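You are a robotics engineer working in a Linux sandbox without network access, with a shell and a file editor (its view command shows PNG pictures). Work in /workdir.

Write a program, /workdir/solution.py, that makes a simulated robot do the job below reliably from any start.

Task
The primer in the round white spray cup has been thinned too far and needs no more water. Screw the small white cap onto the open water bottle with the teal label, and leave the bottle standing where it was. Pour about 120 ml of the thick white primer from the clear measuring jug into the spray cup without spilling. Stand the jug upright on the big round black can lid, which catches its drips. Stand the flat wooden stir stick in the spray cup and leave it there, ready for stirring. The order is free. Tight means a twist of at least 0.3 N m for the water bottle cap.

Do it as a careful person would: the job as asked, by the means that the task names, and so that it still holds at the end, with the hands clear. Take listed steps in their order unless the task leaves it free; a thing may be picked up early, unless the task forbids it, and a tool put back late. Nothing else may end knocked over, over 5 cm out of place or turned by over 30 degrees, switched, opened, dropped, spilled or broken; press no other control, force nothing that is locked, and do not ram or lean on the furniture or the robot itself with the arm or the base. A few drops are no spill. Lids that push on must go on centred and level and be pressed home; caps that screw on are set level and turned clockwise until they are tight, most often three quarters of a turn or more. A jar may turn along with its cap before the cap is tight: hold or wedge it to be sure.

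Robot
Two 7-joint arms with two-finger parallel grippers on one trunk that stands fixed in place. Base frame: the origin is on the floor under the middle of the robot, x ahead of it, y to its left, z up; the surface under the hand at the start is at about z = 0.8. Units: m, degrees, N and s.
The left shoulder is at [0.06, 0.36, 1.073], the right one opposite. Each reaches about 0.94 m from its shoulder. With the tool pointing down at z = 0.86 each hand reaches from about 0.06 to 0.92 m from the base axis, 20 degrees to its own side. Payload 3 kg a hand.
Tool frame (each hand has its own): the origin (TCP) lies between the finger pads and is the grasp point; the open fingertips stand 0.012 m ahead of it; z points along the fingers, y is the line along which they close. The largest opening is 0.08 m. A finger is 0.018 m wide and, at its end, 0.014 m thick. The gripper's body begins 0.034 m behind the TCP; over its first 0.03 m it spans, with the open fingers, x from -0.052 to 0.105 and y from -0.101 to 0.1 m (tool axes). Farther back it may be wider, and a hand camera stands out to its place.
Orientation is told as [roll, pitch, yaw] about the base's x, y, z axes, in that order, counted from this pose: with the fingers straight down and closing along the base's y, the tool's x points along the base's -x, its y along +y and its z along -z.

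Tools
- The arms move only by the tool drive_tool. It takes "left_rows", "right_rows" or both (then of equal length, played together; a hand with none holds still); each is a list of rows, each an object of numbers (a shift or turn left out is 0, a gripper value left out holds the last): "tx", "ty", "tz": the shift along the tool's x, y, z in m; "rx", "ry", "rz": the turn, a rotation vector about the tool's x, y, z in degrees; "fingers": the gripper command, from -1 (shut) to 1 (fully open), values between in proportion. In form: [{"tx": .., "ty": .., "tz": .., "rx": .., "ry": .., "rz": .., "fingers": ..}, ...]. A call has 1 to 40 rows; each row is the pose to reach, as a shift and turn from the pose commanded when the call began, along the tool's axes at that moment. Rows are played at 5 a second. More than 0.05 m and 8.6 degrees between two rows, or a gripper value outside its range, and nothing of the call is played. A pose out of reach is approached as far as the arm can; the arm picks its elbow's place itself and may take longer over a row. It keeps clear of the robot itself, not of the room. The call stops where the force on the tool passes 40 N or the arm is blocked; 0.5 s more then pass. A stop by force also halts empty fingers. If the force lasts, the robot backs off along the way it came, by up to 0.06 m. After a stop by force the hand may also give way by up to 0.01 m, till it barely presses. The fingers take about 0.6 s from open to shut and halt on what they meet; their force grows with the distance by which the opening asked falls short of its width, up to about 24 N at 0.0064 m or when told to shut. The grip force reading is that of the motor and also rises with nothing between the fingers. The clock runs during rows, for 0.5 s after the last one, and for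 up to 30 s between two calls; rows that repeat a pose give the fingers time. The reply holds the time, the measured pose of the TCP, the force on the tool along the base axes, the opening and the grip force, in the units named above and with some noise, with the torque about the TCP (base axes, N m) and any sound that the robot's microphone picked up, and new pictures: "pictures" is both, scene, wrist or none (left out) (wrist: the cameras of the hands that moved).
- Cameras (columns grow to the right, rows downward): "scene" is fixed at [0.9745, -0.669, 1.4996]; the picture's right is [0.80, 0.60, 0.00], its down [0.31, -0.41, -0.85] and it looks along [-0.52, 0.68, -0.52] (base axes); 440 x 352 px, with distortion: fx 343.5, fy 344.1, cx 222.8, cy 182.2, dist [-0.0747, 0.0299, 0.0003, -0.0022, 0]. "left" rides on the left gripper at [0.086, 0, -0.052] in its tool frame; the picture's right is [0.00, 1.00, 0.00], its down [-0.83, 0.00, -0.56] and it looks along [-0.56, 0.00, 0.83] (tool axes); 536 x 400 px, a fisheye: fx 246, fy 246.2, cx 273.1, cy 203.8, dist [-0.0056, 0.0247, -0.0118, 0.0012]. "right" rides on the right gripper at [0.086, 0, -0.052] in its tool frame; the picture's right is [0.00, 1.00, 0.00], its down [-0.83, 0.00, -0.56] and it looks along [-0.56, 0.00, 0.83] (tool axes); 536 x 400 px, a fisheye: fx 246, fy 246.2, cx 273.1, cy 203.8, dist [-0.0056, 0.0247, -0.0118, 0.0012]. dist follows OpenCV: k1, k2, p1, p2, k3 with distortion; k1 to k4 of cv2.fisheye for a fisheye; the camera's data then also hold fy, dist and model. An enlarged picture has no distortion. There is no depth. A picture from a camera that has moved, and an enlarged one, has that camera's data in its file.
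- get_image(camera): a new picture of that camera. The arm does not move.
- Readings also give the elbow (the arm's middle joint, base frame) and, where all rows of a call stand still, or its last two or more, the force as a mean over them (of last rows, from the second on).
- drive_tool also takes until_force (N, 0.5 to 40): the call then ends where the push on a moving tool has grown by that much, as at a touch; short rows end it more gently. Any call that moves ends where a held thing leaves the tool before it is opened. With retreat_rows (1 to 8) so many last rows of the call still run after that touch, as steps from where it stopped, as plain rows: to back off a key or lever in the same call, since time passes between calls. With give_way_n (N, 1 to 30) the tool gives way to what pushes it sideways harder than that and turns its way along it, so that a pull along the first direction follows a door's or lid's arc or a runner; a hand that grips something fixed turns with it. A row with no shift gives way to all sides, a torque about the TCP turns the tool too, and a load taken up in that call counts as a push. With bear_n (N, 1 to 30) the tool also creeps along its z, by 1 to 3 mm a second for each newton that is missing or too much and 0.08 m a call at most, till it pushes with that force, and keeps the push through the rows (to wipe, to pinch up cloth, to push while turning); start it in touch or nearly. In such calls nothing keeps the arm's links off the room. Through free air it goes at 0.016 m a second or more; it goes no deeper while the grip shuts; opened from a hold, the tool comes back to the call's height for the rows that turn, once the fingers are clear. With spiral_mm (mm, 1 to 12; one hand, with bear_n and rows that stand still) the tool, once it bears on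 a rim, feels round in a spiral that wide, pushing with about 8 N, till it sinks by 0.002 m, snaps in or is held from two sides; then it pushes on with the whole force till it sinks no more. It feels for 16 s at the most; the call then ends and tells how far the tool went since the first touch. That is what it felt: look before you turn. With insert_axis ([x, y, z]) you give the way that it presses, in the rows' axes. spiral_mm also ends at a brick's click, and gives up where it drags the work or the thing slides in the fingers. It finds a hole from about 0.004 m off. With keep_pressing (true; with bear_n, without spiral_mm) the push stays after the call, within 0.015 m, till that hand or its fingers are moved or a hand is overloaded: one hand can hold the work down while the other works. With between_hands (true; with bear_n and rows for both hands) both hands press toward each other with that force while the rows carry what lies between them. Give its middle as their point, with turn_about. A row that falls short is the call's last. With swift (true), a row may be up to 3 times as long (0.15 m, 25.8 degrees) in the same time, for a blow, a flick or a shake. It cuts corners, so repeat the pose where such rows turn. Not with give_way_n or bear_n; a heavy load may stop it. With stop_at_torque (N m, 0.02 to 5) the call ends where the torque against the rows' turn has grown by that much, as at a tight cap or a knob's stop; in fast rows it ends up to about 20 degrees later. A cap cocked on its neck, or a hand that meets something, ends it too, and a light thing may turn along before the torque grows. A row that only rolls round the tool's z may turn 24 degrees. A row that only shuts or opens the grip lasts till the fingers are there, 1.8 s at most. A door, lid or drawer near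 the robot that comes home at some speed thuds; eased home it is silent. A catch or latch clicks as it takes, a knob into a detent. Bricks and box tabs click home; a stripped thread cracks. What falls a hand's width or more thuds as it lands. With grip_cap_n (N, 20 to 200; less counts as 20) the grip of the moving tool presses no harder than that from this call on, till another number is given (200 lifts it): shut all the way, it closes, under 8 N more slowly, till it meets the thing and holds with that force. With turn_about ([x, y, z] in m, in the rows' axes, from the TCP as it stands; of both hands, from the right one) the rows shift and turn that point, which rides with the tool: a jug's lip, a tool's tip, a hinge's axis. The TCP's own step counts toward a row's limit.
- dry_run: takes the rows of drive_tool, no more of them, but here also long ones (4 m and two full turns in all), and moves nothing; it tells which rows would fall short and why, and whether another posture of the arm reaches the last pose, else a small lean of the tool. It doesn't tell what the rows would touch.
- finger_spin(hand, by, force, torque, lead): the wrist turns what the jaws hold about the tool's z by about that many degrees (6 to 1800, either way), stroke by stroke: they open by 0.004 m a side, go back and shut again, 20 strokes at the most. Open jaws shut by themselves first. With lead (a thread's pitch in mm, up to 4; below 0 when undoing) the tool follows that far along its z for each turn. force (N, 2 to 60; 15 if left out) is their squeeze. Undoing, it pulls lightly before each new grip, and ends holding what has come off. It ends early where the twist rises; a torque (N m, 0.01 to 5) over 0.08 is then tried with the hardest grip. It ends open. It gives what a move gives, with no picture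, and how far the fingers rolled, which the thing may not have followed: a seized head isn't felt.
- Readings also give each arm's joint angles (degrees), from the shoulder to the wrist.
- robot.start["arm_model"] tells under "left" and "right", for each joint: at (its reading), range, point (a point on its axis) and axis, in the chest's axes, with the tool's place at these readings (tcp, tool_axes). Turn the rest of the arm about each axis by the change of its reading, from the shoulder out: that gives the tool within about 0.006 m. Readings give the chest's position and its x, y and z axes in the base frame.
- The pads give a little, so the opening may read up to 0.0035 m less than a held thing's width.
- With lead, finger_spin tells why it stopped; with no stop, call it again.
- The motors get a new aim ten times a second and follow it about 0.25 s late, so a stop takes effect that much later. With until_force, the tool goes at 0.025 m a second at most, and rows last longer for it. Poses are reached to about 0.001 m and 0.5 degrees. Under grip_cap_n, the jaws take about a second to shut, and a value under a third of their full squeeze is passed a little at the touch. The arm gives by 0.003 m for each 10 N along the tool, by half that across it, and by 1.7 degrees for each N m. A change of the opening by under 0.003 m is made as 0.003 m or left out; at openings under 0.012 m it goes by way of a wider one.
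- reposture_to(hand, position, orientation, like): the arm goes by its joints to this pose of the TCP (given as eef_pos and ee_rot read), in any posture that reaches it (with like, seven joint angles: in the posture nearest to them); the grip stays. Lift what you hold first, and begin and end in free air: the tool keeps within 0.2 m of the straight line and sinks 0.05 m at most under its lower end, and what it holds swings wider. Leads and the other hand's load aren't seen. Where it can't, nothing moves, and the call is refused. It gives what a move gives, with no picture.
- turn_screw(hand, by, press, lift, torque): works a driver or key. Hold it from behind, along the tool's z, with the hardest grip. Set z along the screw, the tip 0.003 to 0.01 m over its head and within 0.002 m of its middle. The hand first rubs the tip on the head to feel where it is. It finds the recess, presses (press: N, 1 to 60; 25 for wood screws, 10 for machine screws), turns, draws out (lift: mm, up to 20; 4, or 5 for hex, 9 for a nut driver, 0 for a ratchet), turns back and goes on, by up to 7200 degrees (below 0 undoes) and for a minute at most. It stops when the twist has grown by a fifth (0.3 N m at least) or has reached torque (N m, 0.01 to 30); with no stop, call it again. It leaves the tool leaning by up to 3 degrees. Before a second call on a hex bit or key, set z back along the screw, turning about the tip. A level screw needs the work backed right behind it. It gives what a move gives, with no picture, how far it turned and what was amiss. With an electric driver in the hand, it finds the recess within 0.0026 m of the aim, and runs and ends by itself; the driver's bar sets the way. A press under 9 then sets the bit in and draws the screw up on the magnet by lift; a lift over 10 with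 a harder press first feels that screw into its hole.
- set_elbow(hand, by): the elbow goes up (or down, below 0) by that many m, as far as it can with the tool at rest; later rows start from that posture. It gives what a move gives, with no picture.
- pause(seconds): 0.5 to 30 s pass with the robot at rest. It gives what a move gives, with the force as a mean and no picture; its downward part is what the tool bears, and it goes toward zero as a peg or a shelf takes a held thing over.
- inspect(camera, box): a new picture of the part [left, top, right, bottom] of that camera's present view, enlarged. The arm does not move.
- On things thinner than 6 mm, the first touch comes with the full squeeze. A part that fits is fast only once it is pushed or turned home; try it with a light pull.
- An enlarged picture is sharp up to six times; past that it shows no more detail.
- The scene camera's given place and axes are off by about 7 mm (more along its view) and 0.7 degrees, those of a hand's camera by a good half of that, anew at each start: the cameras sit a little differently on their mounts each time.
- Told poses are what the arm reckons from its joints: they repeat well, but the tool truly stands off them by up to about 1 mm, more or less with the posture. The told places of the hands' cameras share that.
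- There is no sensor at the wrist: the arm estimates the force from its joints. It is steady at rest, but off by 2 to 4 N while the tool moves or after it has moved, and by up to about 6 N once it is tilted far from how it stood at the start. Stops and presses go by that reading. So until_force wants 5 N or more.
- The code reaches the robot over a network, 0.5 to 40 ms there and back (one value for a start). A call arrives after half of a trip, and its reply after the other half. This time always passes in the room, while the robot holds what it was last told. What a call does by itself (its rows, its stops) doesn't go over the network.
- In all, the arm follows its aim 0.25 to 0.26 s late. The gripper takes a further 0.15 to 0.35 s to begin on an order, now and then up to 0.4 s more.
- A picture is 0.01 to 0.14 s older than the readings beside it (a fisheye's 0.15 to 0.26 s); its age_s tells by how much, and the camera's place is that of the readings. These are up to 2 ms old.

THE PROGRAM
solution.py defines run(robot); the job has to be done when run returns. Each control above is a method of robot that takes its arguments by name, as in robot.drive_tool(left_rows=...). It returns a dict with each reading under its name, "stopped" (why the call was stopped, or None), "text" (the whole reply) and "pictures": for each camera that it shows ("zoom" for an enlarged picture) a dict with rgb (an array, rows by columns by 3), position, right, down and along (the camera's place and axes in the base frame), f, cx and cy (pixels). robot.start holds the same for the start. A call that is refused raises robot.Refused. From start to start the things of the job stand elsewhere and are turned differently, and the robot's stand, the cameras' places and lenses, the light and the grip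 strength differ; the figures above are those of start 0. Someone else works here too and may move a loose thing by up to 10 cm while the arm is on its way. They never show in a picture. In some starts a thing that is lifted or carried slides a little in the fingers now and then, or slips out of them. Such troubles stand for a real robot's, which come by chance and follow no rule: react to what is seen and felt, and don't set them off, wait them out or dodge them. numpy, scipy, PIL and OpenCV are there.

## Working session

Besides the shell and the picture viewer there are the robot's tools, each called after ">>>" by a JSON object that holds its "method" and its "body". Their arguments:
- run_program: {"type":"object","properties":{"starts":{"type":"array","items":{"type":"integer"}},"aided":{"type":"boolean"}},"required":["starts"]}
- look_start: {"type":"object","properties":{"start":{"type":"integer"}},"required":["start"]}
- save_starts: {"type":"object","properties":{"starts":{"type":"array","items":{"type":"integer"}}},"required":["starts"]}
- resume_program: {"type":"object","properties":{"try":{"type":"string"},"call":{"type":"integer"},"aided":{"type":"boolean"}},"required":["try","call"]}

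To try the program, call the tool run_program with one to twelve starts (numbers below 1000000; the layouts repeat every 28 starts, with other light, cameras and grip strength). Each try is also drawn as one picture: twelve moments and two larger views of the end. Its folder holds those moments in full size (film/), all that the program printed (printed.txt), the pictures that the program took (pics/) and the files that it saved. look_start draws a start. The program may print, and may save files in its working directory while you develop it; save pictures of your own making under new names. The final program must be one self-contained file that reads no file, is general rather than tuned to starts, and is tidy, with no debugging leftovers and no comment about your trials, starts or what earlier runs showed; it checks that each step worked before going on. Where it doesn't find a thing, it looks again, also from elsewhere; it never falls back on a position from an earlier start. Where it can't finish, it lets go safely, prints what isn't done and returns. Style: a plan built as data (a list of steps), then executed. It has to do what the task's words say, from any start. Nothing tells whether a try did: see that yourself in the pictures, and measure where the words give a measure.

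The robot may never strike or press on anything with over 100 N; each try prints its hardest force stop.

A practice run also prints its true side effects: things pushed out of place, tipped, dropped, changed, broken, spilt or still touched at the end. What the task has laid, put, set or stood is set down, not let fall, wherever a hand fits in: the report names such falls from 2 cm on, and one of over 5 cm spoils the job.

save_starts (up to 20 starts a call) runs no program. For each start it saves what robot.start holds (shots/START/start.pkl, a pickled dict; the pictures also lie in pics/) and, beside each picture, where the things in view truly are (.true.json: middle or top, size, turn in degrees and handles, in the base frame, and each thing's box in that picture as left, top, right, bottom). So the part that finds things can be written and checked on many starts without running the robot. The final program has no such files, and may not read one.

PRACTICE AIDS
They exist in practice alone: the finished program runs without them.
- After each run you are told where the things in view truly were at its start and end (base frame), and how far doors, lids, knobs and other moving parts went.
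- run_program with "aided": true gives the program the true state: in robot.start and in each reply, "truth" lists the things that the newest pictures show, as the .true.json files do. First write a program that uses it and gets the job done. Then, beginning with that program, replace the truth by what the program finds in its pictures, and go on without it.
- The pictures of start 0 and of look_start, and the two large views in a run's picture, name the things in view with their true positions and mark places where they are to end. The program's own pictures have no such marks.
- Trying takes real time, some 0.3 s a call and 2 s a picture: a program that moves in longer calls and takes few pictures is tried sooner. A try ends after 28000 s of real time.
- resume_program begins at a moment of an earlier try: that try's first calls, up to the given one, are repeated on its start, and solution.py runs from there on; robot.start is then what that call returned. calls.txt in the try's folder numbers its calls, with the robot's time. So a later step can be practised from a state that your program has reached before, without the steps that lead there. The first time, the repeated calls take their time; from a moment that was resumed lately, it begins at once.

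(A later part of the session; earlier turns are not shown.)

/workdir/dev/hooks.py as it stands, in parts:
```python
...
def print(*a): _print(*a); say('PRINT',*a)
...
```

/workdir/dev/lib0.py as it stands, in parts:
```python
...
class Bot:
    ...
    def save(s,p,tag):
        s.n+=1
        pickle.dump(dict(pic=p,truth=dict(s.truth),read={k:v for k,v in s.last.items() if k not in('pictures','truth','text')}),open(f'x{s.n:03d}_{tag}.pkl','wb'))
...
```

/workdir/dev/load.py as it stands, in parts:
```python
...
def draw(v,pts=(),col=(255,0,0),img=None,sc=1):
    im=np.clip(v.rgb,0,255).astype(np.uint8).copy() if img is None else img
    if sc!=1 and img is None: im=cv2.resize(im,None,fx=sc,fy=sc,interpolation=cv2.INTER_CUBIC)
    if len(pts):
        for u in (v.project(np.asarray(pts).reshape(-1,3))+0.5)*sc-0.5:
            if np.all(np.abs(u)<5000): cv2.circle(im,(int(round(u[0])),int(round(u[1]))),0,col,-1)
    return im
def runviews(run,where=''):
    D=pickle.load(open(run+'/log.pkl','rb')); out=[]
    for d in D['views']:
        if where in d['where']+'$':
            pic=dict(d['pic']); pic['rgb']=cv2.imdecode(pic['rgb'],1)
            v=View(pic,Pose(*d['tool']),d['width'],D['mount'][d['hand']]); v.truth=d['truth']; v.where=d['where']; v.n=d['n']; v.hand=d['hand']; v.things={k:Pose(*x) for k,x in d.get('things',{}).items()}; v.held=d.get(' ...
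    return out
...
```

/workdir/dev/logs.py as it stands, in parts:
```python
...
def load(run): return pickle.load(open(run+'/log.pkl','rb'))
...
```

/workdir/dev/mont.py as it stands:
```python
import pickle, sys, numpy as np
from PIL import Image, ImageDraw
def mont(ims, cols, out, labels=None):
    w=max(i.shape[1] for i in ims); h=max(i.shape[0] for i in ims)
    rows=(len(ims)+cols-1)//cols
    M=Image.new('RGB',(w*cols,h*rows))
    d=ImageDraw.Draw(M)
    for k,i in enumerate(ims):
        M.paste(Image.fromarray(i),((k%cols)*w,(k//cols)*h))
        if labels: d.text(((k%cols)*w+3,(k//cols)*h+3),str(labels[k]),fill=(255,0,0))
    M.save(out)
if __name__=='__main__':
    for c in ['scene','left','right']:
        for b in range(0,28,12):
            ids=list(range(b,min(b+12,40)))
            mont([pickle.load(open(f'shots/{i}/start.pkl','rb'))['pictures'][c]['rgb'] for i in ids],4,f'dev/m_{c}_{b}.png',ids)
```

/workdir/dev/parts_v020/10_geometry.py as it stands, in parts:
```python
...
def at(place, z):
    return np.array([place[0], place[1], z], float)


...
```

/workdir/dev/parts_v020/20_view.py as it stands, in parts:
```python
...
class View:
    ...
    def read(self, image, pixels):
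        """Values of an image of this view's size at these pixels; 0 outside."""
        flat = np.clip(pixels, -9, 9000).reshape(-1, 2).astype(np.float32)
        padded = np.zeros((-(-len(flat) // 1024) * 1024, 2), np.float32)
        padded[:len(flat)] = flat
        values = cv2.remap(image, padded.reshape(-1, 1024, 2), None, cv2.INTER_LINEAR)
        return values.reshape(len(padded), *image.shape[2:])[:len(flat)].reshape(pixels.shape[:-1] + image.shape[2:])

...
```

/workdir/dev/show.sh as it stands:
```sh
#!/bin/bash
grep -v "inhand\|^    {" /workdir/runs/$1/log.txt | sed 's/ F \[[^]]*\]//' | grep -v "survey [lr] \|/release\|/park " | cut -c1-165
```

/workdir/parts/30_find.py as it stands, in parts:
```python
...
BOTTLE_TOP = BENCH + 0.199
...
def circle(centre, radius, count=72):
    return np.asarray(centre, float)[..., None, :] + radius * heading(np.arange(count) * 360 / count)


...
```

```bash
cd /workdir; dev/show.sh 020_start119 | cut -c1-220 | sed -n '1,75p'
```

```text
  ~ evidence cup 0.73 jug 0.81 lid 0.68 bottle 0.49 stick 0.92 cap 0.58 can 0.34
  = survey cup [ 0.806 -0.111] jug [ 0.427 -0.051] lid [0.43  0.234] bottle [ 0.438 -0.223] stick [ 0.306 -0.211] cap [ 0.421 -0.3  ] can [ 1.018 -0.142] 
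7 32s examine_jug/hover l [ 0.4928 -0.0517  1.0954] w 0.08 q [ 4 21 42 92 -1 85 46]  
  ~ fit_primer examine_jug 0.99
  ~ fit_spout examine_jug 0.40
PRINT the jug holds 332 ml
  = examine_jug jug [ 0.427 -0.052] full 332 left 332 poured 0
10 41s plan_pour/examine_cup r [ 0.7415 -0.13    1.1013] w 0.08 q [  4  34  22  68 -12  81   6]  
  ~ fit_cup examine_cup 0.86
  = examine_cup cup [ 0.805 -0.111] 
14 51s take_jug r [ 0.3894 -0.0076  0.976 ] w 0.0285 q [-12 -15  61 146  15  30  -4]  
  ~ refit confirm jug 0.82 1.0
16 54s take_jug/take r [ 0.3895 -0.0088  0.9282] w 0.0285 q [-25  -4  73 148  -3  22  10]  
17 56s take_jug/take r [ 0.3901 -0.0085  0.9248] w 0.0285 q [-27  -2  75 148  -7  21  13]  
18 57s take_jug/take r [ 0.3904 -0.0087  0.925 ] w 0.0047 q [-28  -2  75 148  -8  22  14]  
19 59s take_jug/take r [ 0.3901 -0.0082  0.9546] w 0.0053 q [-18 -11  67 147  12  27  -1]  
20 66s tip_jug r [ 0.7989 -0.0065  1.0564] w 0.0047 q [-8 43 42 84 12 24 -4]  
21 70s tip_jug/watch l [0.3395 0.541  1.2396] w 0.08 q [  2 -54 -40 137  13  82 -82]  
  ~ refit confirm cup 0.82 5.3
23 72s tip_jug r [ 0.7974 -0.0204  1.0313] w 0.0047 q [-18  50  53  89  18  17 -15]  
24 73s tip_jug/watch l [0.3398 0.5402 1.2407] w 0.08 q [  2 -54 -40 137  13  82 -82]  
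  ~ refit confirm cup 0.76 6.4
26 80s tip_jug r [ 0.7926 -0.0416  1.0491] w 0.0047 q [-31  61  71  94  22  11 -28]  
28 85s tip_jug r [ 0.7925 -0.0445  1.0506] w 0.0047 q [-32  62  71  95  23  11 -29]  
30 101s tip_jug r [ 0.7973 -0.019   1.0298] w 0.0047 q [-17  50  53  89  18  16 -15]  
32 106s tip_jug r [ 0.7996 -0.0078  1.0547] w 0.0047 q [-8 44 42 84 13 25 -4]  
34 114s stand_jug r [0.3931 0.2783 0.9622] w 0.0047 q [ 37  36  33  92 -34  52  42]  
35 116s stand_jug/watch l [0.3401 0.5407 1.2401] w 0.08 q [  6 -46 -31 128  -6  94 -91]  
  ~ refit confirm lid 0.50 1.3
37 121s stand_jug/lower r [0.3925 0.2775 0.9355] w 0.0047 q [ 38  38  31  92 -36  50  44] STOP stopped in row 21 (right hand): the force on the tool changed by as mu
45 137s examine_jug/hover l [0.4468 0.1697 1.0944] w 0.08 q [ 16 -14  14 128 -10  78 -42]  
  ~ fit_primer examine_jug 1.00
  ~ fit_spout examine_jug 0.46
PRINT the jug holds 206 ml
  = examine_jug jug [0.428 0.236] full 332 left 206 poured 126
48 139s examine_jug/hover l [0.4453 0.1739 1.0936] w 0.08 q [ 16 -14  14 129 -10  78 -43]  
  ~ fit_primer examine_jug 1.00
  ~ fit_spout examine_jug 0.40
PRINT the jug holds 208 ml
  = examine_jug jug [0.428 0.236] full 332 left 208 poured 124
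52 146s examine_bottle/examine_neck/hover r [ 0.5037 -0.2233  1.0489] w 0.0295 q [ 12  -3   3 123   5  77  13]  
  ~ fit_round examine_neck fitted cap 0.31
  ~ fit_neck examine_neck 1.00
  = examine_neck bottle [ 0.438 -0.223] 
  = examine_bottle 
55 147s take_cap/grasp_cap/examine_cap/hover r [ 0.4865 -0.3004  1.0445] w 0.0295 q [  8  -8  -1 129   2  77   6]  
  ~ fit_round examine_cap cap 0.89
  = examine_cap cap [ 0.42 -0.3 ] 
  ~ plan cap left lean 15
59 158s take_cap/grasp_cap l [ 0.4202 -0.2989  0.8453] w 0.0459 q [-85 -65 132  70  32  61  81]  
  ~ refit confirm cap 0.89 1.5
61 160s take_cap/grasp_cap/take l [ 0.4208 -0.2995  0.818 ] w 0.0459 q [-86 -68 132  68  33  61  82]  
62 161s take_cap/grasp_cap/take l [ 0.4207 -0.2992  0.8145] w 0.0459 q [-86 -68 132  69  33  60  82]  
63 163s take_cap/grasp_cap/take l [ 0.4206 -0.2992  0.8146] w 0.0295 q [-86 -68 132  69  33  60  82]  
64 165s take_cap/grasp_cap/take l [ 0.4207 -0.2994  0.8441] w 0.0295 q [-85 -66 131  70  33  62  82]  
66 168s take_cap/shift_cap/put_down l [ 0.335  -0.3843  0.8351] w 0.0295 q [-98 -75 155  36  10  75 102]  
67 172s take_cap/shift_cap/put_down/lower l [ 0.3357 -0.3837  0.8158] w 0.0295 q [-96 -79 148  34  17  75 100]  
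76 187s take_cap/grasp_cap/examine_cap/hover r [ 0.4004 -0.3842  1.0438] w 0.0295 q [  4 -24  -7 144  -3  77  -1]  
  ~ fit_round examine_cap cap 0.90
  = examine_cap cap [ 0.336 -0.383] 
  ~ plan cap right lean 0
80 195s take_cap/grasp_cap r [ 0.335  -0.383   0.8424] w 0.0465 q [-66 -52  88 171  81  53 -55]  
  ~ refit confirm cap 0.87 0.7
82 197s take_cap/grasp_cap/take r [ 0.3364 -0.383   0.817 ] w 0.0465 q [-73 -50  96 169  87  50 -58]  
83 198s take_cap/grasp_cap/take r [ 0.3363 -0.3833  0.8127] w 0.0465 q [-74 -50  98 169  88  50 -59]  
84 200s take_cap/grasp_cap/take r [ 0.3364 -0.3833  0.8127] w 0.0298 q [-74 -50  98 169  88  50 -59]  
85 202s take_cap/grasp_cap/take r [ 0.3361 -0.3832  0.8425] w 0.0298 q [-67 -52  88 171  80  53 -55]  
89 215s hold_bottle l [ 0.4602 -0.1613  0.9422] w 0.08 q [  58   29  -20  115  103   70 -140] STOP stopped in row 31 (left hand): the force on the tool passed its li
PRINT screw the cap onto the water bottle: the left hand ended 0.037 m and 2 degrees off its goal: stopped in row 31 (left hand): the force on the tool passed its li
90 216s clear_hands r [ 0.34   -0.5394  1.2391] w 0.0298 q [-22 -40  -7 130  -4  90 -40]  
  ~ evidence cup 0.55 jug 0.94 lid 0.61 bottle 0.35 stick 0.90 can 0.45
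  = survey cup [ 0.805 -0.111] jug [0.428 0.236] lid [0.43  0.234] bottle [ 1.018 -0.159] stick [ 0.305 -0.211] can [ 1.001 -0.148] 
103 256s clear_hands/put_down r [ 0.3352 -0.3842  0.833 ] w 0.0298 q [-64 -23  78 172  62  26 -46]  
104 261s clear_hands/put_down/lower r [ 0.3365 -0.3842  0.8138] w 0.0298 q [-78 -13  90 172  60  15 -45]  
  ~ evidence cup 0.77 jug 0.87 lid 0.54 bottle 0.31 stick 0.93 cap 0.79 can 0.34
```

View /workdir/runs/020_start119/film.png

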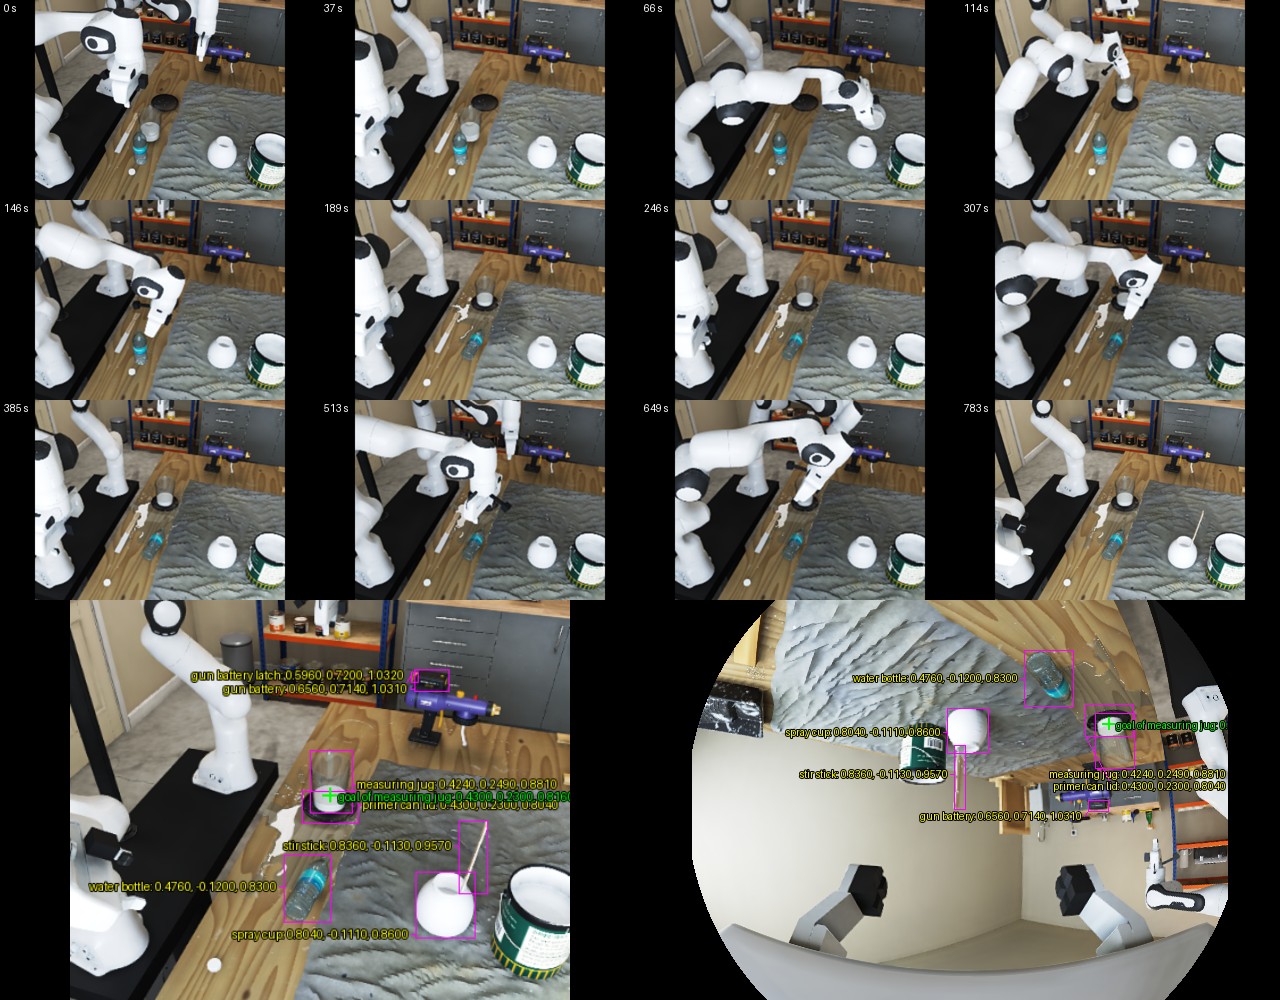

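```bash
cd /workdir; cat dev/hooks.py | head -70; sed -n '56,80p' runs/020_start119/log.txt | cut -c1-260
```

```text
# ---- dev hooks: log calls, truth and pictures
import pickle as _pk, sys as _sys, time as _time
np.set_printoptions(precision=4, suppress=True, linewidth=200)
_NM={'cup':'spray cup','jug':'measuring jug','cap':'water bottle cap','lid':'primer can lid','bottle':'water bottle','can':'primer can','stick':'stir stick'}
_T={}; _LOG=[]; _VIEWS=[]; _TXT=[]; _OBJ={}
def _tpose(n):
    t=_T.get(_NM.get(n))
    if t is None: return None
    c=at(t['centre'],0.8)
    if n=='jug': return Pose(c-0.0145*heading(t['yaw']),turn(Z,t['yaw']+180))
    if n=='stick': return Pose(c+0.1525*heading(t['yaw']),turn(Z,t['yaw']+180))
    return Pose(c)
def _stack():
    f=_sys._getframe(2); out=[]
    while f is not None:
        if isinstance(f.f_locals.get('self'),(Bench,Primer,Cap,Stick)) and len(f.f_code.co_name)>1 and not f.f_code.co_name.startswith(('_','<')): out.append(f.f_code.co_name)
        f=f.f_back
    return '/'.join(out[::-1])
def say(*a): _TXT.append(' '.join(str(x) for x in a))
_print=print
def print(*a): _print(*a); say('PRINT',*a)
_call=Rig.call
def _logged(self,name,**a):
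    t0=_time.time(); r=_call(self,name,**a); dt=_time.time()-t0; where=_stack(); s=self.state; n=len(_LOG)+1
    held={x.name:h for h,x in _OBJ['bench'].held.items()} if hasattr(_OBJ.get('bench'),'held') else {}; notes=[]
    for t in r.get('truth') or []:
        k=[k for k,v in _NM.items() if v==t['name']]; old=_T.get(t['name'])
        if k and old and k[0] not in held and (np.linalg.norm(np.subtract(old['centre'],t['centre']))>0.004 or abs(wrap(old['yaw']-t['yaw']))>8):
            notes.append('  MOVED %s %s y%s -> %s y%s t%s'%(k[0],old['centre'],old['yaw'],t['centre'],t['yaw'],t['tilt']))
        if k and k[0] in held and k[0]!='bottle' and name=='drive_tool':
            notes.append('  inhand %s %s t%s'%(k[0],np.round(1000*(self.tool(held[k[0]]).inverse()@np.array(t['centre']))).astype(int),t['tilt']))
        _T[t['name']]=dict(t)
    _LOG.append(dict(name=name,where=where,args={k:(v if 'rows' not in k else len(v)) for k,v in a.items()},truth={k:dict(v) for k,v in _T.items()},fresh=[t['name'] for t in r.get('truth') or []],
        read={k:v for k,v in r.items() if k not in('pictures','truth')}))
    hs=[h for h in SIDES if h+'_rows' in a or a.get('hand')==h]
    if name=='dry_run':
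        if any('fall short' in k for k in r): say(n,where,'DRY FAIL',r['text'][:160].replace('\n',' '))
    elif hs:
        h=hs[0]; say(n,'%.0fs'%s['clock'],where,h[0],np.array(s[h+'_eef_pos']),'w',s[h+'_width'],'F',s[h+'_ft_force'],'q',np.round(s[h+'_joint angles']).astype(int),('STOP '+r['stopped'][:110]) if r['stopped'] else '',('HEARD %s'%r['heard']) if r.get('heard') else '')
        if name=='finger_spin': say('   ',{k:v for k,v in r.items() if not k.startswith(('left_','right_','chest','text','truth','pictures'))},r['left_grasp_force'])
    for x in notes: say(x)
    return r
Rig.call=_logged
_view=Rig.view
def _kept(self,hand,picture):
    v=_view(self,hand,picture)
    _VIEWS.append(dict(n=len(_LOG),where=_stack(),hand=hand,pic={k:(cv2.imencode('.png',x)[1] if k=='rgb' else x) for k,x in picture.items()},tool=(v.tool.p,v.tool.R),width=v.opening,truth={k:dict(t) for k,t in _T.items()},
        things={k:(p.p,p.R) for k,p in _OBJ['bench'].things.items()},held={h:(x.name,x.grasp.p,x.grasp.R) for h,x in _OBJ['bench'].held.items()}))
    return v
Rig.view=_kept
def _report(cls,name):
    f=getattr(cls,name)
    def g(self,*a,**k):
        r=f(self,*a,**k); o=[]
        for n,p in _OBJ['bench'].things.items():
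            t=_tpose(n)
            if name=='survey' or (n in name and name!='examine_bottle') or (n,name)==('bottle','examine_neck'):
                o.append(('%s %+.1f,%+.1f'%(n,*(1000*(p.p-t.p)[:2]))+(' %+.1fdeg'%wrap(yaw_of(p)-yaw_of(t)) if n in('jug','stick') else '')) if t else '%s %s'%(n,p.p[:2].round(3)))
        say('  =',name,*o,('full %.0f left %.0f poured %.0f'%(self.full,self.left,self.full-self.left) if 'jug' in name else '')); return r
    setattr(cls,name,g)
for _c in (Bench,Primer,Cap,Stick):
    for _n in [n for n in vars(_c) if n.startswith(('examine','survey'))]: _report(_c,_n)
_init=Bench.__init__
def _keep(self,robot):
    _OBJ['bench']=self; _init(self,robot)
    for t in robot.start.get('truth') or []: _T[t['name']]=dict(t)
Bench.__init__=_keep
_run=run
  ~ fit_round examine_neck fitted cap 0.31
  ~ fit_neck examine_neck 1.00
  = examine_neck bottle [ 0.438 -0.223] 
  = examine_bottle 
55 147s take_cap/grasp_cap/examine_cap/hover r [ 0.4865 -0.3004  1.0445] w 0.0295 F [0.5, 3.8, -1.1] q [  8  -8  -1 129   2  77   6]  
  ~ fit_round examine_cap cap 0.89
  = examine_cap cap [ 0.42 -0.3 ] 
57 150s take_cap/grasp_cap/park r [ 0.3401 -0.5406  1.2402] w 0.0295 F [1.0, 3.9, -1.7] q [ -4 -43 -19 130 -13  92 -18]  
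  ~ plan cap left lean 15
59 158s take_cap/grasp_cap l [ 0.4202 -0.2989  0.8453] w 0.0459 F [-0.1, -0.7, -0.2] q [-85 -65 132  70  32  61  81]  
  ~ refit confirm cap 0.89 1.5
61 160s take_cap/grasp_cap/take l [ 0.4208 -0.2995  0.818 ] w 0.0459 F [-0.2, -1.3, 0.8] q [-86 -68 132  68  33  61  82]  
62 161s take_cap/grasp_cap/take l [ 0.4207 -0.2992  0.8145] w 0.0459 F [0.2, -0.9, 1.1] q [-86 -68 132  69  33  60  82]  
63 163s take_cap/grasp_cap/take l [ 0.4206 -0.2992  0.8146] w 0.0295 F [0.1, -0.9, 1.1] q [-86 -68 132  69  33  60  82]  
64 165s take_cap/grasp_cap/take l [ 0.4207 -0.2994  0.8441] w 0.0295 F [-0.1, -0.7, 0.3] q [-85 -66 131  70  33  62  82]  
66 168s take_cap/shift_cap/put_down l [ 0.335  -0.3843  0.8351] w 0.0295 F [1.0, -1.1, 1.5] q [-98 -75 155  36  10  75 102]  
67 172s take_cap/shift_cap/put_down/lower l [ 0.3357 -0.3837  0.8158] w 0.0295 F [-0.3, -0.7, -0.1] q [-96 -79 148  34  17  75 100]  
68 173s take_cap/shift_cap/put_down/release l [ 0.3357 -0.3837  0.8159] w 0.0325 F [-0.3, -0.7, -0.2] q [-97 -79 148  34  17  75 100]  
69 174s take_cap/shift_cap/put_down/release l [ 0.3357 -0.3837  0.8159] w 0.0363 F [-0.4, -0.7, -0.2] q [-97 -79 148  34  17  75 100]  
70 176s take_cap/shift_cap/put_down/release l [ 0.3357 -0.3837  0.8158] w 0.0403 F [-0.3, -0.7, -0.1] q [-97 -79 148  34  17  75 100]  
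71 177s take_cap/shift_cap/put_down/release l [ 0.3357 -0.3837  0.8158] w 0.0542 F [-0.3, -0.7, -0.2] q [-97 -79 148  34  17  75 100]  
72 178s take_cap/shift_cap/put_down/release l [ 0.3335 -0.3855  0.8253] w 0.0542 F [-0.5, -0.3, 1.9] q [-99 -76 158  34   8  75 103] STOP stopped in row 3 (left hand): the arm was blocked (arm near the other arm); the commanded pose is now the meas 
73 179s take_cap/shift_cap/park l [ 0.333  -0.3851  0.8243] w 0.0542 F [-0.4, -0.4, 1.7] q [-99 -76 157  34   8  75 103] STOP stopped in row 1 (left hand): the arm was blocked (arm near the other arm); the commanded pose is now the meas 
74 185s take_cap/shift_cap/park l [0.3402 0.5399 1.24  ] w 0.0542 F [0.1, -0.7, 1.8] q [-21 -40  -8 130  -5  90 -27]  
76 187s take_cap/grasp_cap/examine_cap/hover r [ 0.4004 -0.3842  1.0438] w 0.0295 F [0.3, 3.2, -3.0] q [  4 -24  -7 144  -3  77  -1]  
```

```bash
cd /workdir; cat > dev/scan.py <<'E'
import pickle,sys,glob,re
for r in sorted(glob.glob(f'/workdir/runs/{sys.argv[1]}_start*')):
    D=pickle.load(open(r+'/log.pkl','rb'))
    for c in D['calls']:
        t=c.get('text','') if isinstance(c,dict) else ''
        for m in re.findall(r'[^\n]*(?:leant|sound|passed its limit|blocked)[^\n]*',t):
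            print(r[-9:],c.get('n'),c.get('where'),m[:170])
E
python - <<'E'
import pickle
D=pickle.load(open('/workdir/runs/020_start119/log.pkl','rb'))
print(D.keys()); k=[x for x in D if x not in('views','mount')]
for x in k: print(x,type(D[x]), str(D[x][60])[:600] if hasattr(D[x],'__getitem__') and len(D[x])>60 else '')
E
```

```text
dict_keys(['log', 'views', 'mount'])
log <class 'list'> {'name': 'drive_tool', 'where': 'take_cap/grasp_cap/take', 'args': {'left_rows': 7, 'until_force': 8}, 'truth': {}, 'fresh': [], 'read': {'stopped': None, 'text': "clock: 159.6\nleft_eef_pos: [0.4208, -0.2995, 0.818]\nleft_ee_rot: [0.3, -15.2, 29.8]\nleft_ft_force: [-0.2, -1.3, 0.8]\nleft_mean force: [-0.05, -1.15, 0.65]\nleft_ft_torque: [0.02, 0.2, -0.1]\nleft_width: 0.0459\nleft_grasp_force: 0.1\nleft_joint angles: [-86.1, -68.2, 132.5, 68.3, 33.0, 60.6, 81.7]\nleft_elbow: [0.0991, 0.0419, 1.1379]\nright_eef_pos: [0.3402, -0.54, 1.2394]\nright_ee_rot: [0.0, -0.1, 0.0]\nright_ft_force: [0.1, 
```

```bash
cd /workdir; for s in 118 121; do echo == $s; grep -n "" runs/020_start$s/log.txt | sed -n '/examine_bottle/,$p' | cut -d: -f2- | grep -v release | cut -c1-190 | sed 's/ F \[[^]]*\]//' | head -52; done
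```

```text
== 118
88 235s examine_bottle/park l [0.3401 0.5392 1.2412] w 0.0281 q [-61 -43  18 130  12  91 -46]  
89 236s examine_bottle/park l [0.3399 0.5398 1.2396] w 0.0281 q [-26 -40  -5 131  -3  90 -29]  
91 241s examine_bottle/examine_neck/hover r [ 0.5783 -0.07    1.0474] w 0.0801 q [ 2 21 29 94 -1 82 31]  
  ~ fit_round examine_neck fitted cap 0.07
  ~ fit_neck examine_neck 0.93
  = examine_neck bottle [ 0.514 -0.07 ] 
  = examine_bottle 
94 243s take_cap/grasp_cap/examine_cap/hover r [ 0.5362 -0.2034  1.0445] w 0.0801 q [ -7   4  24 116   4  78  16]  
  ~ fit_round examine_cap cap 0.91
  = examine_cap cap [ 0.471 -0.2  ] 
96 246s take_cap/grasp_cap/park r [ 0.3415 -0.5394  1.2406] w 0.0801 q [-24 -40  -5 130  -4  90 -28]  
  ~ plan cap right lean 0
98 252s take_cap/grasp_cap r [ 0.47   -0.1986  0.843 ] w 0.046 q [ -4  10  24 149 -10  23  -2]  
  ~ refit confirm cap 0.90 0.7
100 254s take_cap/grasp_cap/take r [ 0.4702 -0.2004  0.8169] w 0.046 q [ -2  14  20 148 -16  19   3]  
101 255s take_cap/grasp_cap/take r [ 0.4711 -0.2002  0.8129] w 0.046 q [ -1  15  20 148 -16  19   4]  
102 257s take_cap/grasp_cap/take r [ 0.4711 -0.2002  0.8129] w 0.0296 q [ -1  15  20 148 -16  19   3]  
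103 258s take_cap/grasp_cap/take r [ 0.471  -0.2003  0.8428] w 0.0296 q [ -4  10  24 148 -10  23  -2]  
104 262s hold_bottle/park r [ 0.3383 -0.5412  1.2387] w 0.0294 q [-25 -40  -5 131  -3  90 -29]  
106 272s hold_bottle l [ 0.4473 -0.0773  0.8904] w 0.0798 q [  27   39   41  127 -118   99  -30]  
108 276s hold_bottle/examine_neck/hover r [ 0.5792 -0.0693  1.0501] w 0.0294 q [-3 22 36 94 -4 83 32]  
  ~ fit_round examine_neck fitted cap 0.35
  ~ fit_neck examine_neck 0.89
  = examine_neck bottle [ 0.514 -0.069] 
110 280s hold_bottle l [ 0.5086 -0.0703  0.89  ] w 0.0798 q [  24   40   38  123 -124   93  -32]  
111 282s hold_bottle l [ 0.5086 -0.0704  0.8904] w 0.0572 q [  24   40   38  123 -124   93  -32]  
113 283s hold_bottle/examine_neck/hover r [ 0.5801 -0.0694  1.0491] w 0.0294 q [-3 23 35 93 -4 83 33]  
  ~ fit_round examine_neck fitted cap 0.01
  ~ fit_neck examine_neck 0.91
  = examine_neck bottle [ 0.514 -0.07 ] 
  ~ fit_held_cap held_cap [-0.8  0.4 12.7] 0.60 proud 42.2
116 290s seat_cap r [ 0.5141 -0.0696  1.0267] w 0.0294 q [ -7   1  40 124  -1  54 -44]  
117 293s seat_cap/lower r [ 0.5141 -0.0698  1.0118] w 0.0294 q [ -6   3  39 125  -2  53 -44] STOP stopped in row 13 (right hand): the force on the tool changed by as much a
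118 300s seat_cap r [ 0.5124 -0.0679  1.0068] w 0.0294 q [ -6   3  39 126  -4  52 -42] STOP stopped in row 3 (right hand): it sank and bears again, or is held from two si
  ~ fit_held_cap held_cap [-0.4 -0.3 12.9] 0.92 proud -0.3
120 301s seat_cap r [ 0.5124 -0.068   1.0068] w 0.0424 q [ -6   3  39 126  -4  52 -42]  
121 303s tighten l [ 0.5087 -0.0707  0.8901] w 0.0541 q [  24   40   38  123 -124   94  -32]  
122 304s tighten r [ 0.5139 -0.0698  1.007 ] w 0.0424 q [ -6   3  39 125  -3  52 -43]  
123 332s tighten r [ 0.5127 -0.0679  1.0045] w 0.0452 q [  3   3  30 125  -3  52   0] STOP the twist at the wrist rose to the torque asked for 
    {'stopped': 'the twist at the wrist rose to the torque asked for', 'clock': 332.1, 'fingers rolled': 252.0, 'strokes': 4} 19.7
124 334s tighten r [ 0.5126 -0.0686  1.0949] w 0.0452 q [  3  -3  30 118   1  65  -3]  
125 338s tighten/park r [ 0.3388 -0.5398  1.2401] w 0.0452 q [-19 -41 -10 130  -6  90 -26]  
131 353s examine_bottle/park l [0.3421 0.5406 1.24  ] w 0.078 q [-25 -40  -6 130  -3  90 -29]  
133 357s examine_bottle/examine_neck/hover r [ 0.5809 -0.0704  1.0494] w 0.0452 q [ 4 21 26 94  0 83 30]  
  ~ fit_round examine_neck fitted cap 0.10
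  ~ fit_neck examine_neck 0.19
PRINT screw the cap onto the water bottle: the bottle is not where it was
140 368s clear_hands/park r [ 0.3376 -0.5387  1.2405] w 0.0702 q [-19 -41  -9 131  -6  90 -26]  
141 370s survey l [0.3812 0.2999 1.1694] w 0.078 q [-17 -20  21 122   8 111   2]  
142 372s survey l [0.5198 0.3195 1.2001] w 0.078 q [-18 -19  19 119   6  80   0]  
143 376s survey l [0.4195 0.3499 1.1798] w 0.078 q [ -3 -36   3 137   2  79 -80]  
144 379s survey l [0.4702 0.35   1.1799] w 0.078 q [  15  -28  -11  130   -5   77 -159]  
== 121
49 129s examine_bottle/park l [0.3411 0.5401 1.2389] w 0.0293 q [-40 -40   5 131   3  89 -36]  
51 132s examine_bottle/examine_neck/hover r [ 0.4524 -0.3615  1.0476] w 0.08 q [-13 -15  12 135   2  77  -3]  
  ~ fit_round examine_neck fitted cap 0.15
  ~ fit_neck examine_neck 1.00
  = examine_neck bottle [ 0.386 -0.362] 
  = examine_bottle 
54 134s take_cap/grasp_cap/examine_cap/hover r [ 0.4343 -0.2518  1.0445] w 0.08 q [ -6 -16  20 137   9  77   8]  
  ~ fit_round examine_cap cap 0.90
  = examine_cap cap [ 0.369 -0.249] 
56 136s take_cap/grasp_cap/park r [ 0.3389 -0.5421  1.2384] w 0.08 q [-20 -41  -9 131  -6  90 -26]  
  ~ plan cap right lean 0
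58 140s take_cap/grasp_cap r [ 0.3691 -0.2502  0.8423] w 0.046 q [-28  -8  53 168  21  18  50]  
  ~ refit confirm cap 0.81 1.1
60 142s take_cap/grasp_cap/take r [ 0.3698 -0.2484  0.8176] w 0.046 q [-37   2  54 168 -11  11  72]  
61 144s take_cap/grasp_cap/take r [ 0.3692 -0.2498  0.8125] w 0.046 q [-39   5  52 167 -22  10  80]  
62 145s take_cap/grasp_cap/take r [ 0.3692 -0.2497  0.8125] w 0.0295 q [-39   5  52 167 -22  10  80]  
63 147s take_cap/grasp_cap/take r [ 0.3692 -0.2488  0.8416] w 0.0295 q [-37  -9  65 168  27  18  46]  
64 150s hold_bottle/park r [ 0.3383 -0.5419  1.2398] w 0.0295 q [-26 -40  -5 131  -3  90 -29]  
66 158s hold_bottle l [ 0.377  -0.2949  0.9019] w 0.0794 q [  23   46   42  103  139   28 -180]  
68 161s hold_bottle/examine_neck/hover r [ 0.4512 -0.362   1.0492] w 0.0295 q [-16 -15  15 136   4  77  -4]  
  ~ fit_round examine_neck fitted cap 0.23
  ~ fit_neck examine_neck 0.99
  = examine_neck bottle [ 0.385 -0.363] 
70 165s hold_bottle l [ 0.3853 -0.3583  0.9054] w 0.0794 q [  31   53   41   88  137   22 -178]  
71 167s hold_bottle l [ 0.3857 -0.3582  0.9059] w 0.0574 q [  31   53   41   88  137   22 -178]  
73 168s hold_bottle/examine_neck/hover r [ 0.4512 -0.362   1.0492] w 0.0295 q [-16 -15  15 135   3  77  -3]  
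  ~ fit_round examine_neck fitted cap 0.07
  ~ fit_neck examine_neck 0.69
  = examine_neck bottle [ 0.384 -0.362] 
  ~ fit_held_cap held_cap [-1.   0.1 13.1] 0.82 proud 41.9
76 174s seat_cap r [ 0.3848 -0.3623  1.0271] w 0.0295 q [ -5 -38   5 161   4  57 -48]  
77 177s seat_cap/lower r [ 0.3846 -0.3624  1.0115] w 0.0295 q [ -5 -37   5 163   4  54 -48] STOP stopped in row 13 (right hand): the force on the tool changed by as much a
78 182s seat_cap r [ 0.3859 -0.3634  1.0063] w 0.0295 q [ -5 -36   5 162   4  54 -48] STOP stopped in row 3 (right hand): it sank and bears again, or is held from two sid
  ~ fit_held_cap held_cap [-1.2 -0.2 12.7] 0.54 proud -0.6
80 184s seat_cap r [ 0.3859 -0.3634  1.0062] w 0.0424 q [ -5 -36   5 162   4  54 -48]  
81 186s tighten l [ 0.3862 -0.3575  0.9054] w 0.0541 q [  31   53   41   88  137   22 -177]  
82 187s tighten r [ 0.3839 -0.362   1.0068] w 0.0424 q [ -5 -37   5 163   4  54 -48]  
83 213s tighten r [ 0.3858 -0.3626  1.0056] w 0.0452 q [ -5 -36   5 163   4  53 -19] STOP the twist at the wrist rose to the torque asked for 
    {'stopped': 'the twist at the wrist rose to the torque asked for', 'clock': 213.4, 'fingers rolled': 251.0, 'strokes': 4} 20.6
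84 216s tighten r [ 0.3861 -0.3623  1.0954] w 0.0452 q [ -5 -42   4 153   3  69 -19]  
85 218s tighten/park r [ 0.3399 -0.5409  1.2401] w 0.0452 q [-17 -41 -11 130  -7  90 -25]  
91 231s examine_bottle/park l [0.3387 0.5406 1.2382] w 0.0775 q [-39 -40   4 131   3  90 -36]  
93 233s examine_bottle/examine_neck/hover r [ 0.449  -0.3608  1.049 ] w 0.0452 q [ -8 -15   7 136   2  77  -2]  
  ~ fit_round examine_neck fitted cap -0.06
  ~ fit_neck examine_neck 0.26
PRINT screw the cap onto the water bottle: the bottle is not where it was
100 242s clear_hands/park r [ 0.3408 -0.5412  1.24  ] w 0.0701 q [-18 -40 -10 130  -7  90 -26]  
101 245s survey l [0.3798 0.3004 1.1696] w 0.0775 q [-33 -24  34 122  11 112  -4]  
102 247s survey l [0.5205 0.3203 1.2001] w 0.0775 q [-34 -22  32 118  12  81  -5]  
103 250s survey l [0.42   0.3495 1.18  ] w 0.0775 q [-16 -38  13 137   8  80 -86]  
104 254s survey l [0.4697 0.35   1.1801] w 0.0775 q [   2  -27   -1  130   -1   77 -163]  
105 260s survey l [0.3405 0.5395 1.2397] w 0.0775 q [-45 -40   8 130   6  90 -39]  
```

```bash
cd /workdir; for s in 118 121 115 123; do echo == $s; grep -E "tighten|examine_bottle/park" runs/020_start$s/log.txt | cut -c1-200 | tail -9; done
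cat > dev/t_b.py <<'E'
exec(open('/workdir/dev/load.py').read())
ims=[]
for r in ('118','121'):
    V=runviews('runs/020_start'+r,'examine_neck$')
    print([(v.where,v.n) for v in V])
    for v in V[1:4]:
        b=v.things['bottle']
        ims.append(cv2.resize(draw(v,circle(at(b.p,BOTTLE_TOP),0.015)),(400,400)))
Image.fromarray(np.vstack([np.hstack(ims[:3]),np.hstack(ims[3:])])).save('/tmp/a.png')
E
python dev/t_b.py
```

```text
== 118
123 332s tighten r [ 0.5127 -0.0679  1.0045] w 0.0452 F [-0.8, 1.5, -1.1] q [  3   3  30 125  -3  52   0] STOP the twist at the wrist rose to the torque asked for 
124 334s tighten r [ 0.5126 -0.0686  1.0949] w 0.0452 F [1.0, -0.1, -2.6] q [  3  -3  30 118   1  65  -3]  
125 338s tighten/park r [ 0.3388 -0.5398  1.2401] w 0.0452 F [-0.3, 1.8, -1.9] q [-19 -41 -10 130  -6  90 -26]  
126 339s tighten/release l [ 0.5086 -0.0703  0.8902] w 0.0564 F [-2.9, -1.5, 1.0] q [  24   40   38  123 -124   94  -32]  
127 341s tighten/release l [ 0.5086 -0.0703  0.8902] w 0.0601 F [-1.8, -1.7, 0.3] q [  24   40   38  123 -124   94  -32]  
128 342s tighten/release l [ 0.5086 -0.0703  0.8902] w 0.064 F [-1.7, -2.2, 0.0] q [  24   40   38  123 -124   94  -32]  
129 344s tighten/release l [ 0.5086 -0.0703  0.8902] w 0.078 F [-1.7, -2.3, 0.1] q [  24   40   38  123 -124   94  -32]  
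130 345s tighten/release l [ 0.449  -0.0773  0.8943] w 0.078 F [-0.4, -0.9, 0.2] q [  28   38   40  127 -118   98  -30]  
131 353s examine_bottle/park l [0.3421 0.5406 1.24  ] w 0.078 F [0.9, -0.8, 1.1] q [-25 -40  -6 130  -3  90 -29]  
== 121
83 213s tighten r [ 0.3858 -0.3626  1.0056] w 0.0452 F [-0.4, -0.7, 0.0] q [ -5 -36   5 163   4  53 -19] STOP the twist at the wrist rose to the torque asked for 
84 216s tighten r [ 0.3861 -0.3623  1.0954] w 0.0452 F [-0.1, -0.7, -1.1] q [ -5 -42   4 153   3  69 -19]  
85 218s tighten/park r [ 0.3399 -0.5409  1.2401] w 0.0452 F [0.6, 0.1, 0.2] q [-17 -41 -11 130  -7  90 -25]  
86 219s tighten/release l [ 0.3863 -0.358   0.9052] w 0.0536 F [1.7, -0.8, -0.9] q [  31   53   41   87  136   21 -177]  
87 220s tighten/release l [ 0.386  -0.358   0.9053] w 0.0604 F [1.4, -1.2, -0.6] q [  31   53   41   87  136   22 -177]  
88 222s tighten/release l [ 0.386  -0.358   0.9053] w 0.0636 F [2.1, -1.2, -0.9] q [  31   53   41   87  136   22 -177]  
89 223s tighten/release l [ 0.386  -0.3581  0.9053] w 0.0775 F [2.2, -1.2, -1.0] q [  31   53   41   87  136   22 -177]  
90 225s tighten/release l [ 0.3815 -0.2995  0.9198] w 0.0775 F [1.7, -1.3, 0.5] q [  23   44   43  102  139   27 -178]  
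91 231s examine_bottle/park l [0.3387 0.5406 1.2382] w 0.0775 F [1.2, -0.3, -0.4] q [-39 -40   4 131   3  90 -36]  
== 115
83 228s tighten r [ 0.564  -0.0462  1.001 ] w 0.0453 F [0.0, 0.8, -1.4] q [  6  13  28 114  -7  54  -6] STOP the twist at the wrist rose to the torque asked for 
84 230s tighten r [ 0.5639 -0.0465  1.0916] w 0.0453 F [-0.8, 0.2, -2.1] q [  5   8  28 107  -4  66  -8]  
85 234s tighten/park r [ 0.341  -0.5406  1.2411] w 0.0453 F [0.8, 2.2, -2.8] q [-20 -40  -8 130  -6  90 -27]  
86 235s tighten/release l [ 0.5616 -0.0425  0.9046] w 0.0589 F [0.1, 1.2, -2.1] q [   7   27   27  125  146   44 -173]  
87 236s tighten/release l [ 0.5616 -0.0425  0.9046] w 0.062 F [0.6, 1.6, -2.2] q [   7   27   27  125  146   44 -173]  
88 237s tighten/release l [ 0.5616 -0.0425  0.9046] w 0.066 F [0.6, 1.7, -2.3] q [   7   27   27  125  146   44 -173]  
89 238s tighten/release l [ 0.5616 -0.0425  0.9046] w 0.08 F [0.7, 1.7, -2.3] q [   7   27   27  125  146   44 -173]  
90 240s tighten/release l [0.5319 0.0074 0.9191] w 0.08 F [0.8, 1.7, -2.7] q [   4   18   26  136  144   49 -170]  
91 245s examine_bottle/park l [0.3407 0.5402 1.2411] w 0.08 F [-0.2, 0.7, 0.2] q [-43 -40   7 130   4  90 -38]  
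== 123
85 244s tighten r [ 0.3923 -0.2197  1.0021] w 0.0452 F [-0.4, -0.9, 0.4] q [  5 -29  18 157  11  52 -15] STOP the twist at the wrist rose to the torque asked for 
86 246s tighten r [ 0.3919 -0.2195  1.0923] w 0.0452 F [1.5, 0.4, -0.3] q [  5 -36  16 148  10  68 -15]  
87 248s tighten/park r [ 0.3398 -0.5403  1.2401] w 0.0452 F [1.5, 0.9, -0.3] q [-16 -41 -11 130  -7  90 -25]  
88 249s tighten/release l [ 0.3945 -0.217   0.8906] w 0.0586 F [0.1, 1.0, 1.8] q [22 54 26 90 65 80 43]  
89 250s tighten/release l [ 0.3955 -0.2167  0.8897] w 0.0617 F [0.5, 0.7, 2.2] q [22 54 26 90 65 80 43]  
90 252s tighten/release l [ 0.3954 -0.2167  0.8898] w 0.0657 F [0.5, 0.6, 2.2] q [22 54 26 90 65 80 43]  
91 253s tighten/release l [ 0.3954 -0.2167  0.8898] w 0.0797 F [0.4, 0.6, 2.1] q [22 54 26 90 65 80 43]  
92 254s tighten/release l [ 0.4407 -0.1786  0.8936] w 0.0797 F [0.8, 1.7, 1.3] q [19 55 24 87 62 85 44]  
93 260s examine_bottle/park l [0.3407 0.5399 1.2401] w 0.0797 F [0.8, -1.2, -1.9] q [-11 -42 -15 130 -10  91 -22]  
[('examine_bottle/examine_neck', 92), ('hold_bottle/examine_neck', 109), ('hold_bottle/examine_neck', 114), ('examine_bottle/examine_neck', 134), ('examine_bottle/examine_neck', 148), ('examine_bottle/examine_neck', 164), ('examine_bottle/examine_neck', 178), ('examine_bottle/examine_neck', 193)]
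[('examine_bottle/examine_neck', 52), ('hold_bottle/examine_neck', 69), ('hold_bottle/examine_neck', 74), ('examine_bottle/examine_neck', 94), ('examine_bottle/examine_neck', 108), ('examine_bottle/examine_neck', 124), ('examine_bottle/examine_neck', 138), ('examine_bottle/examine_neck', 152)]
```

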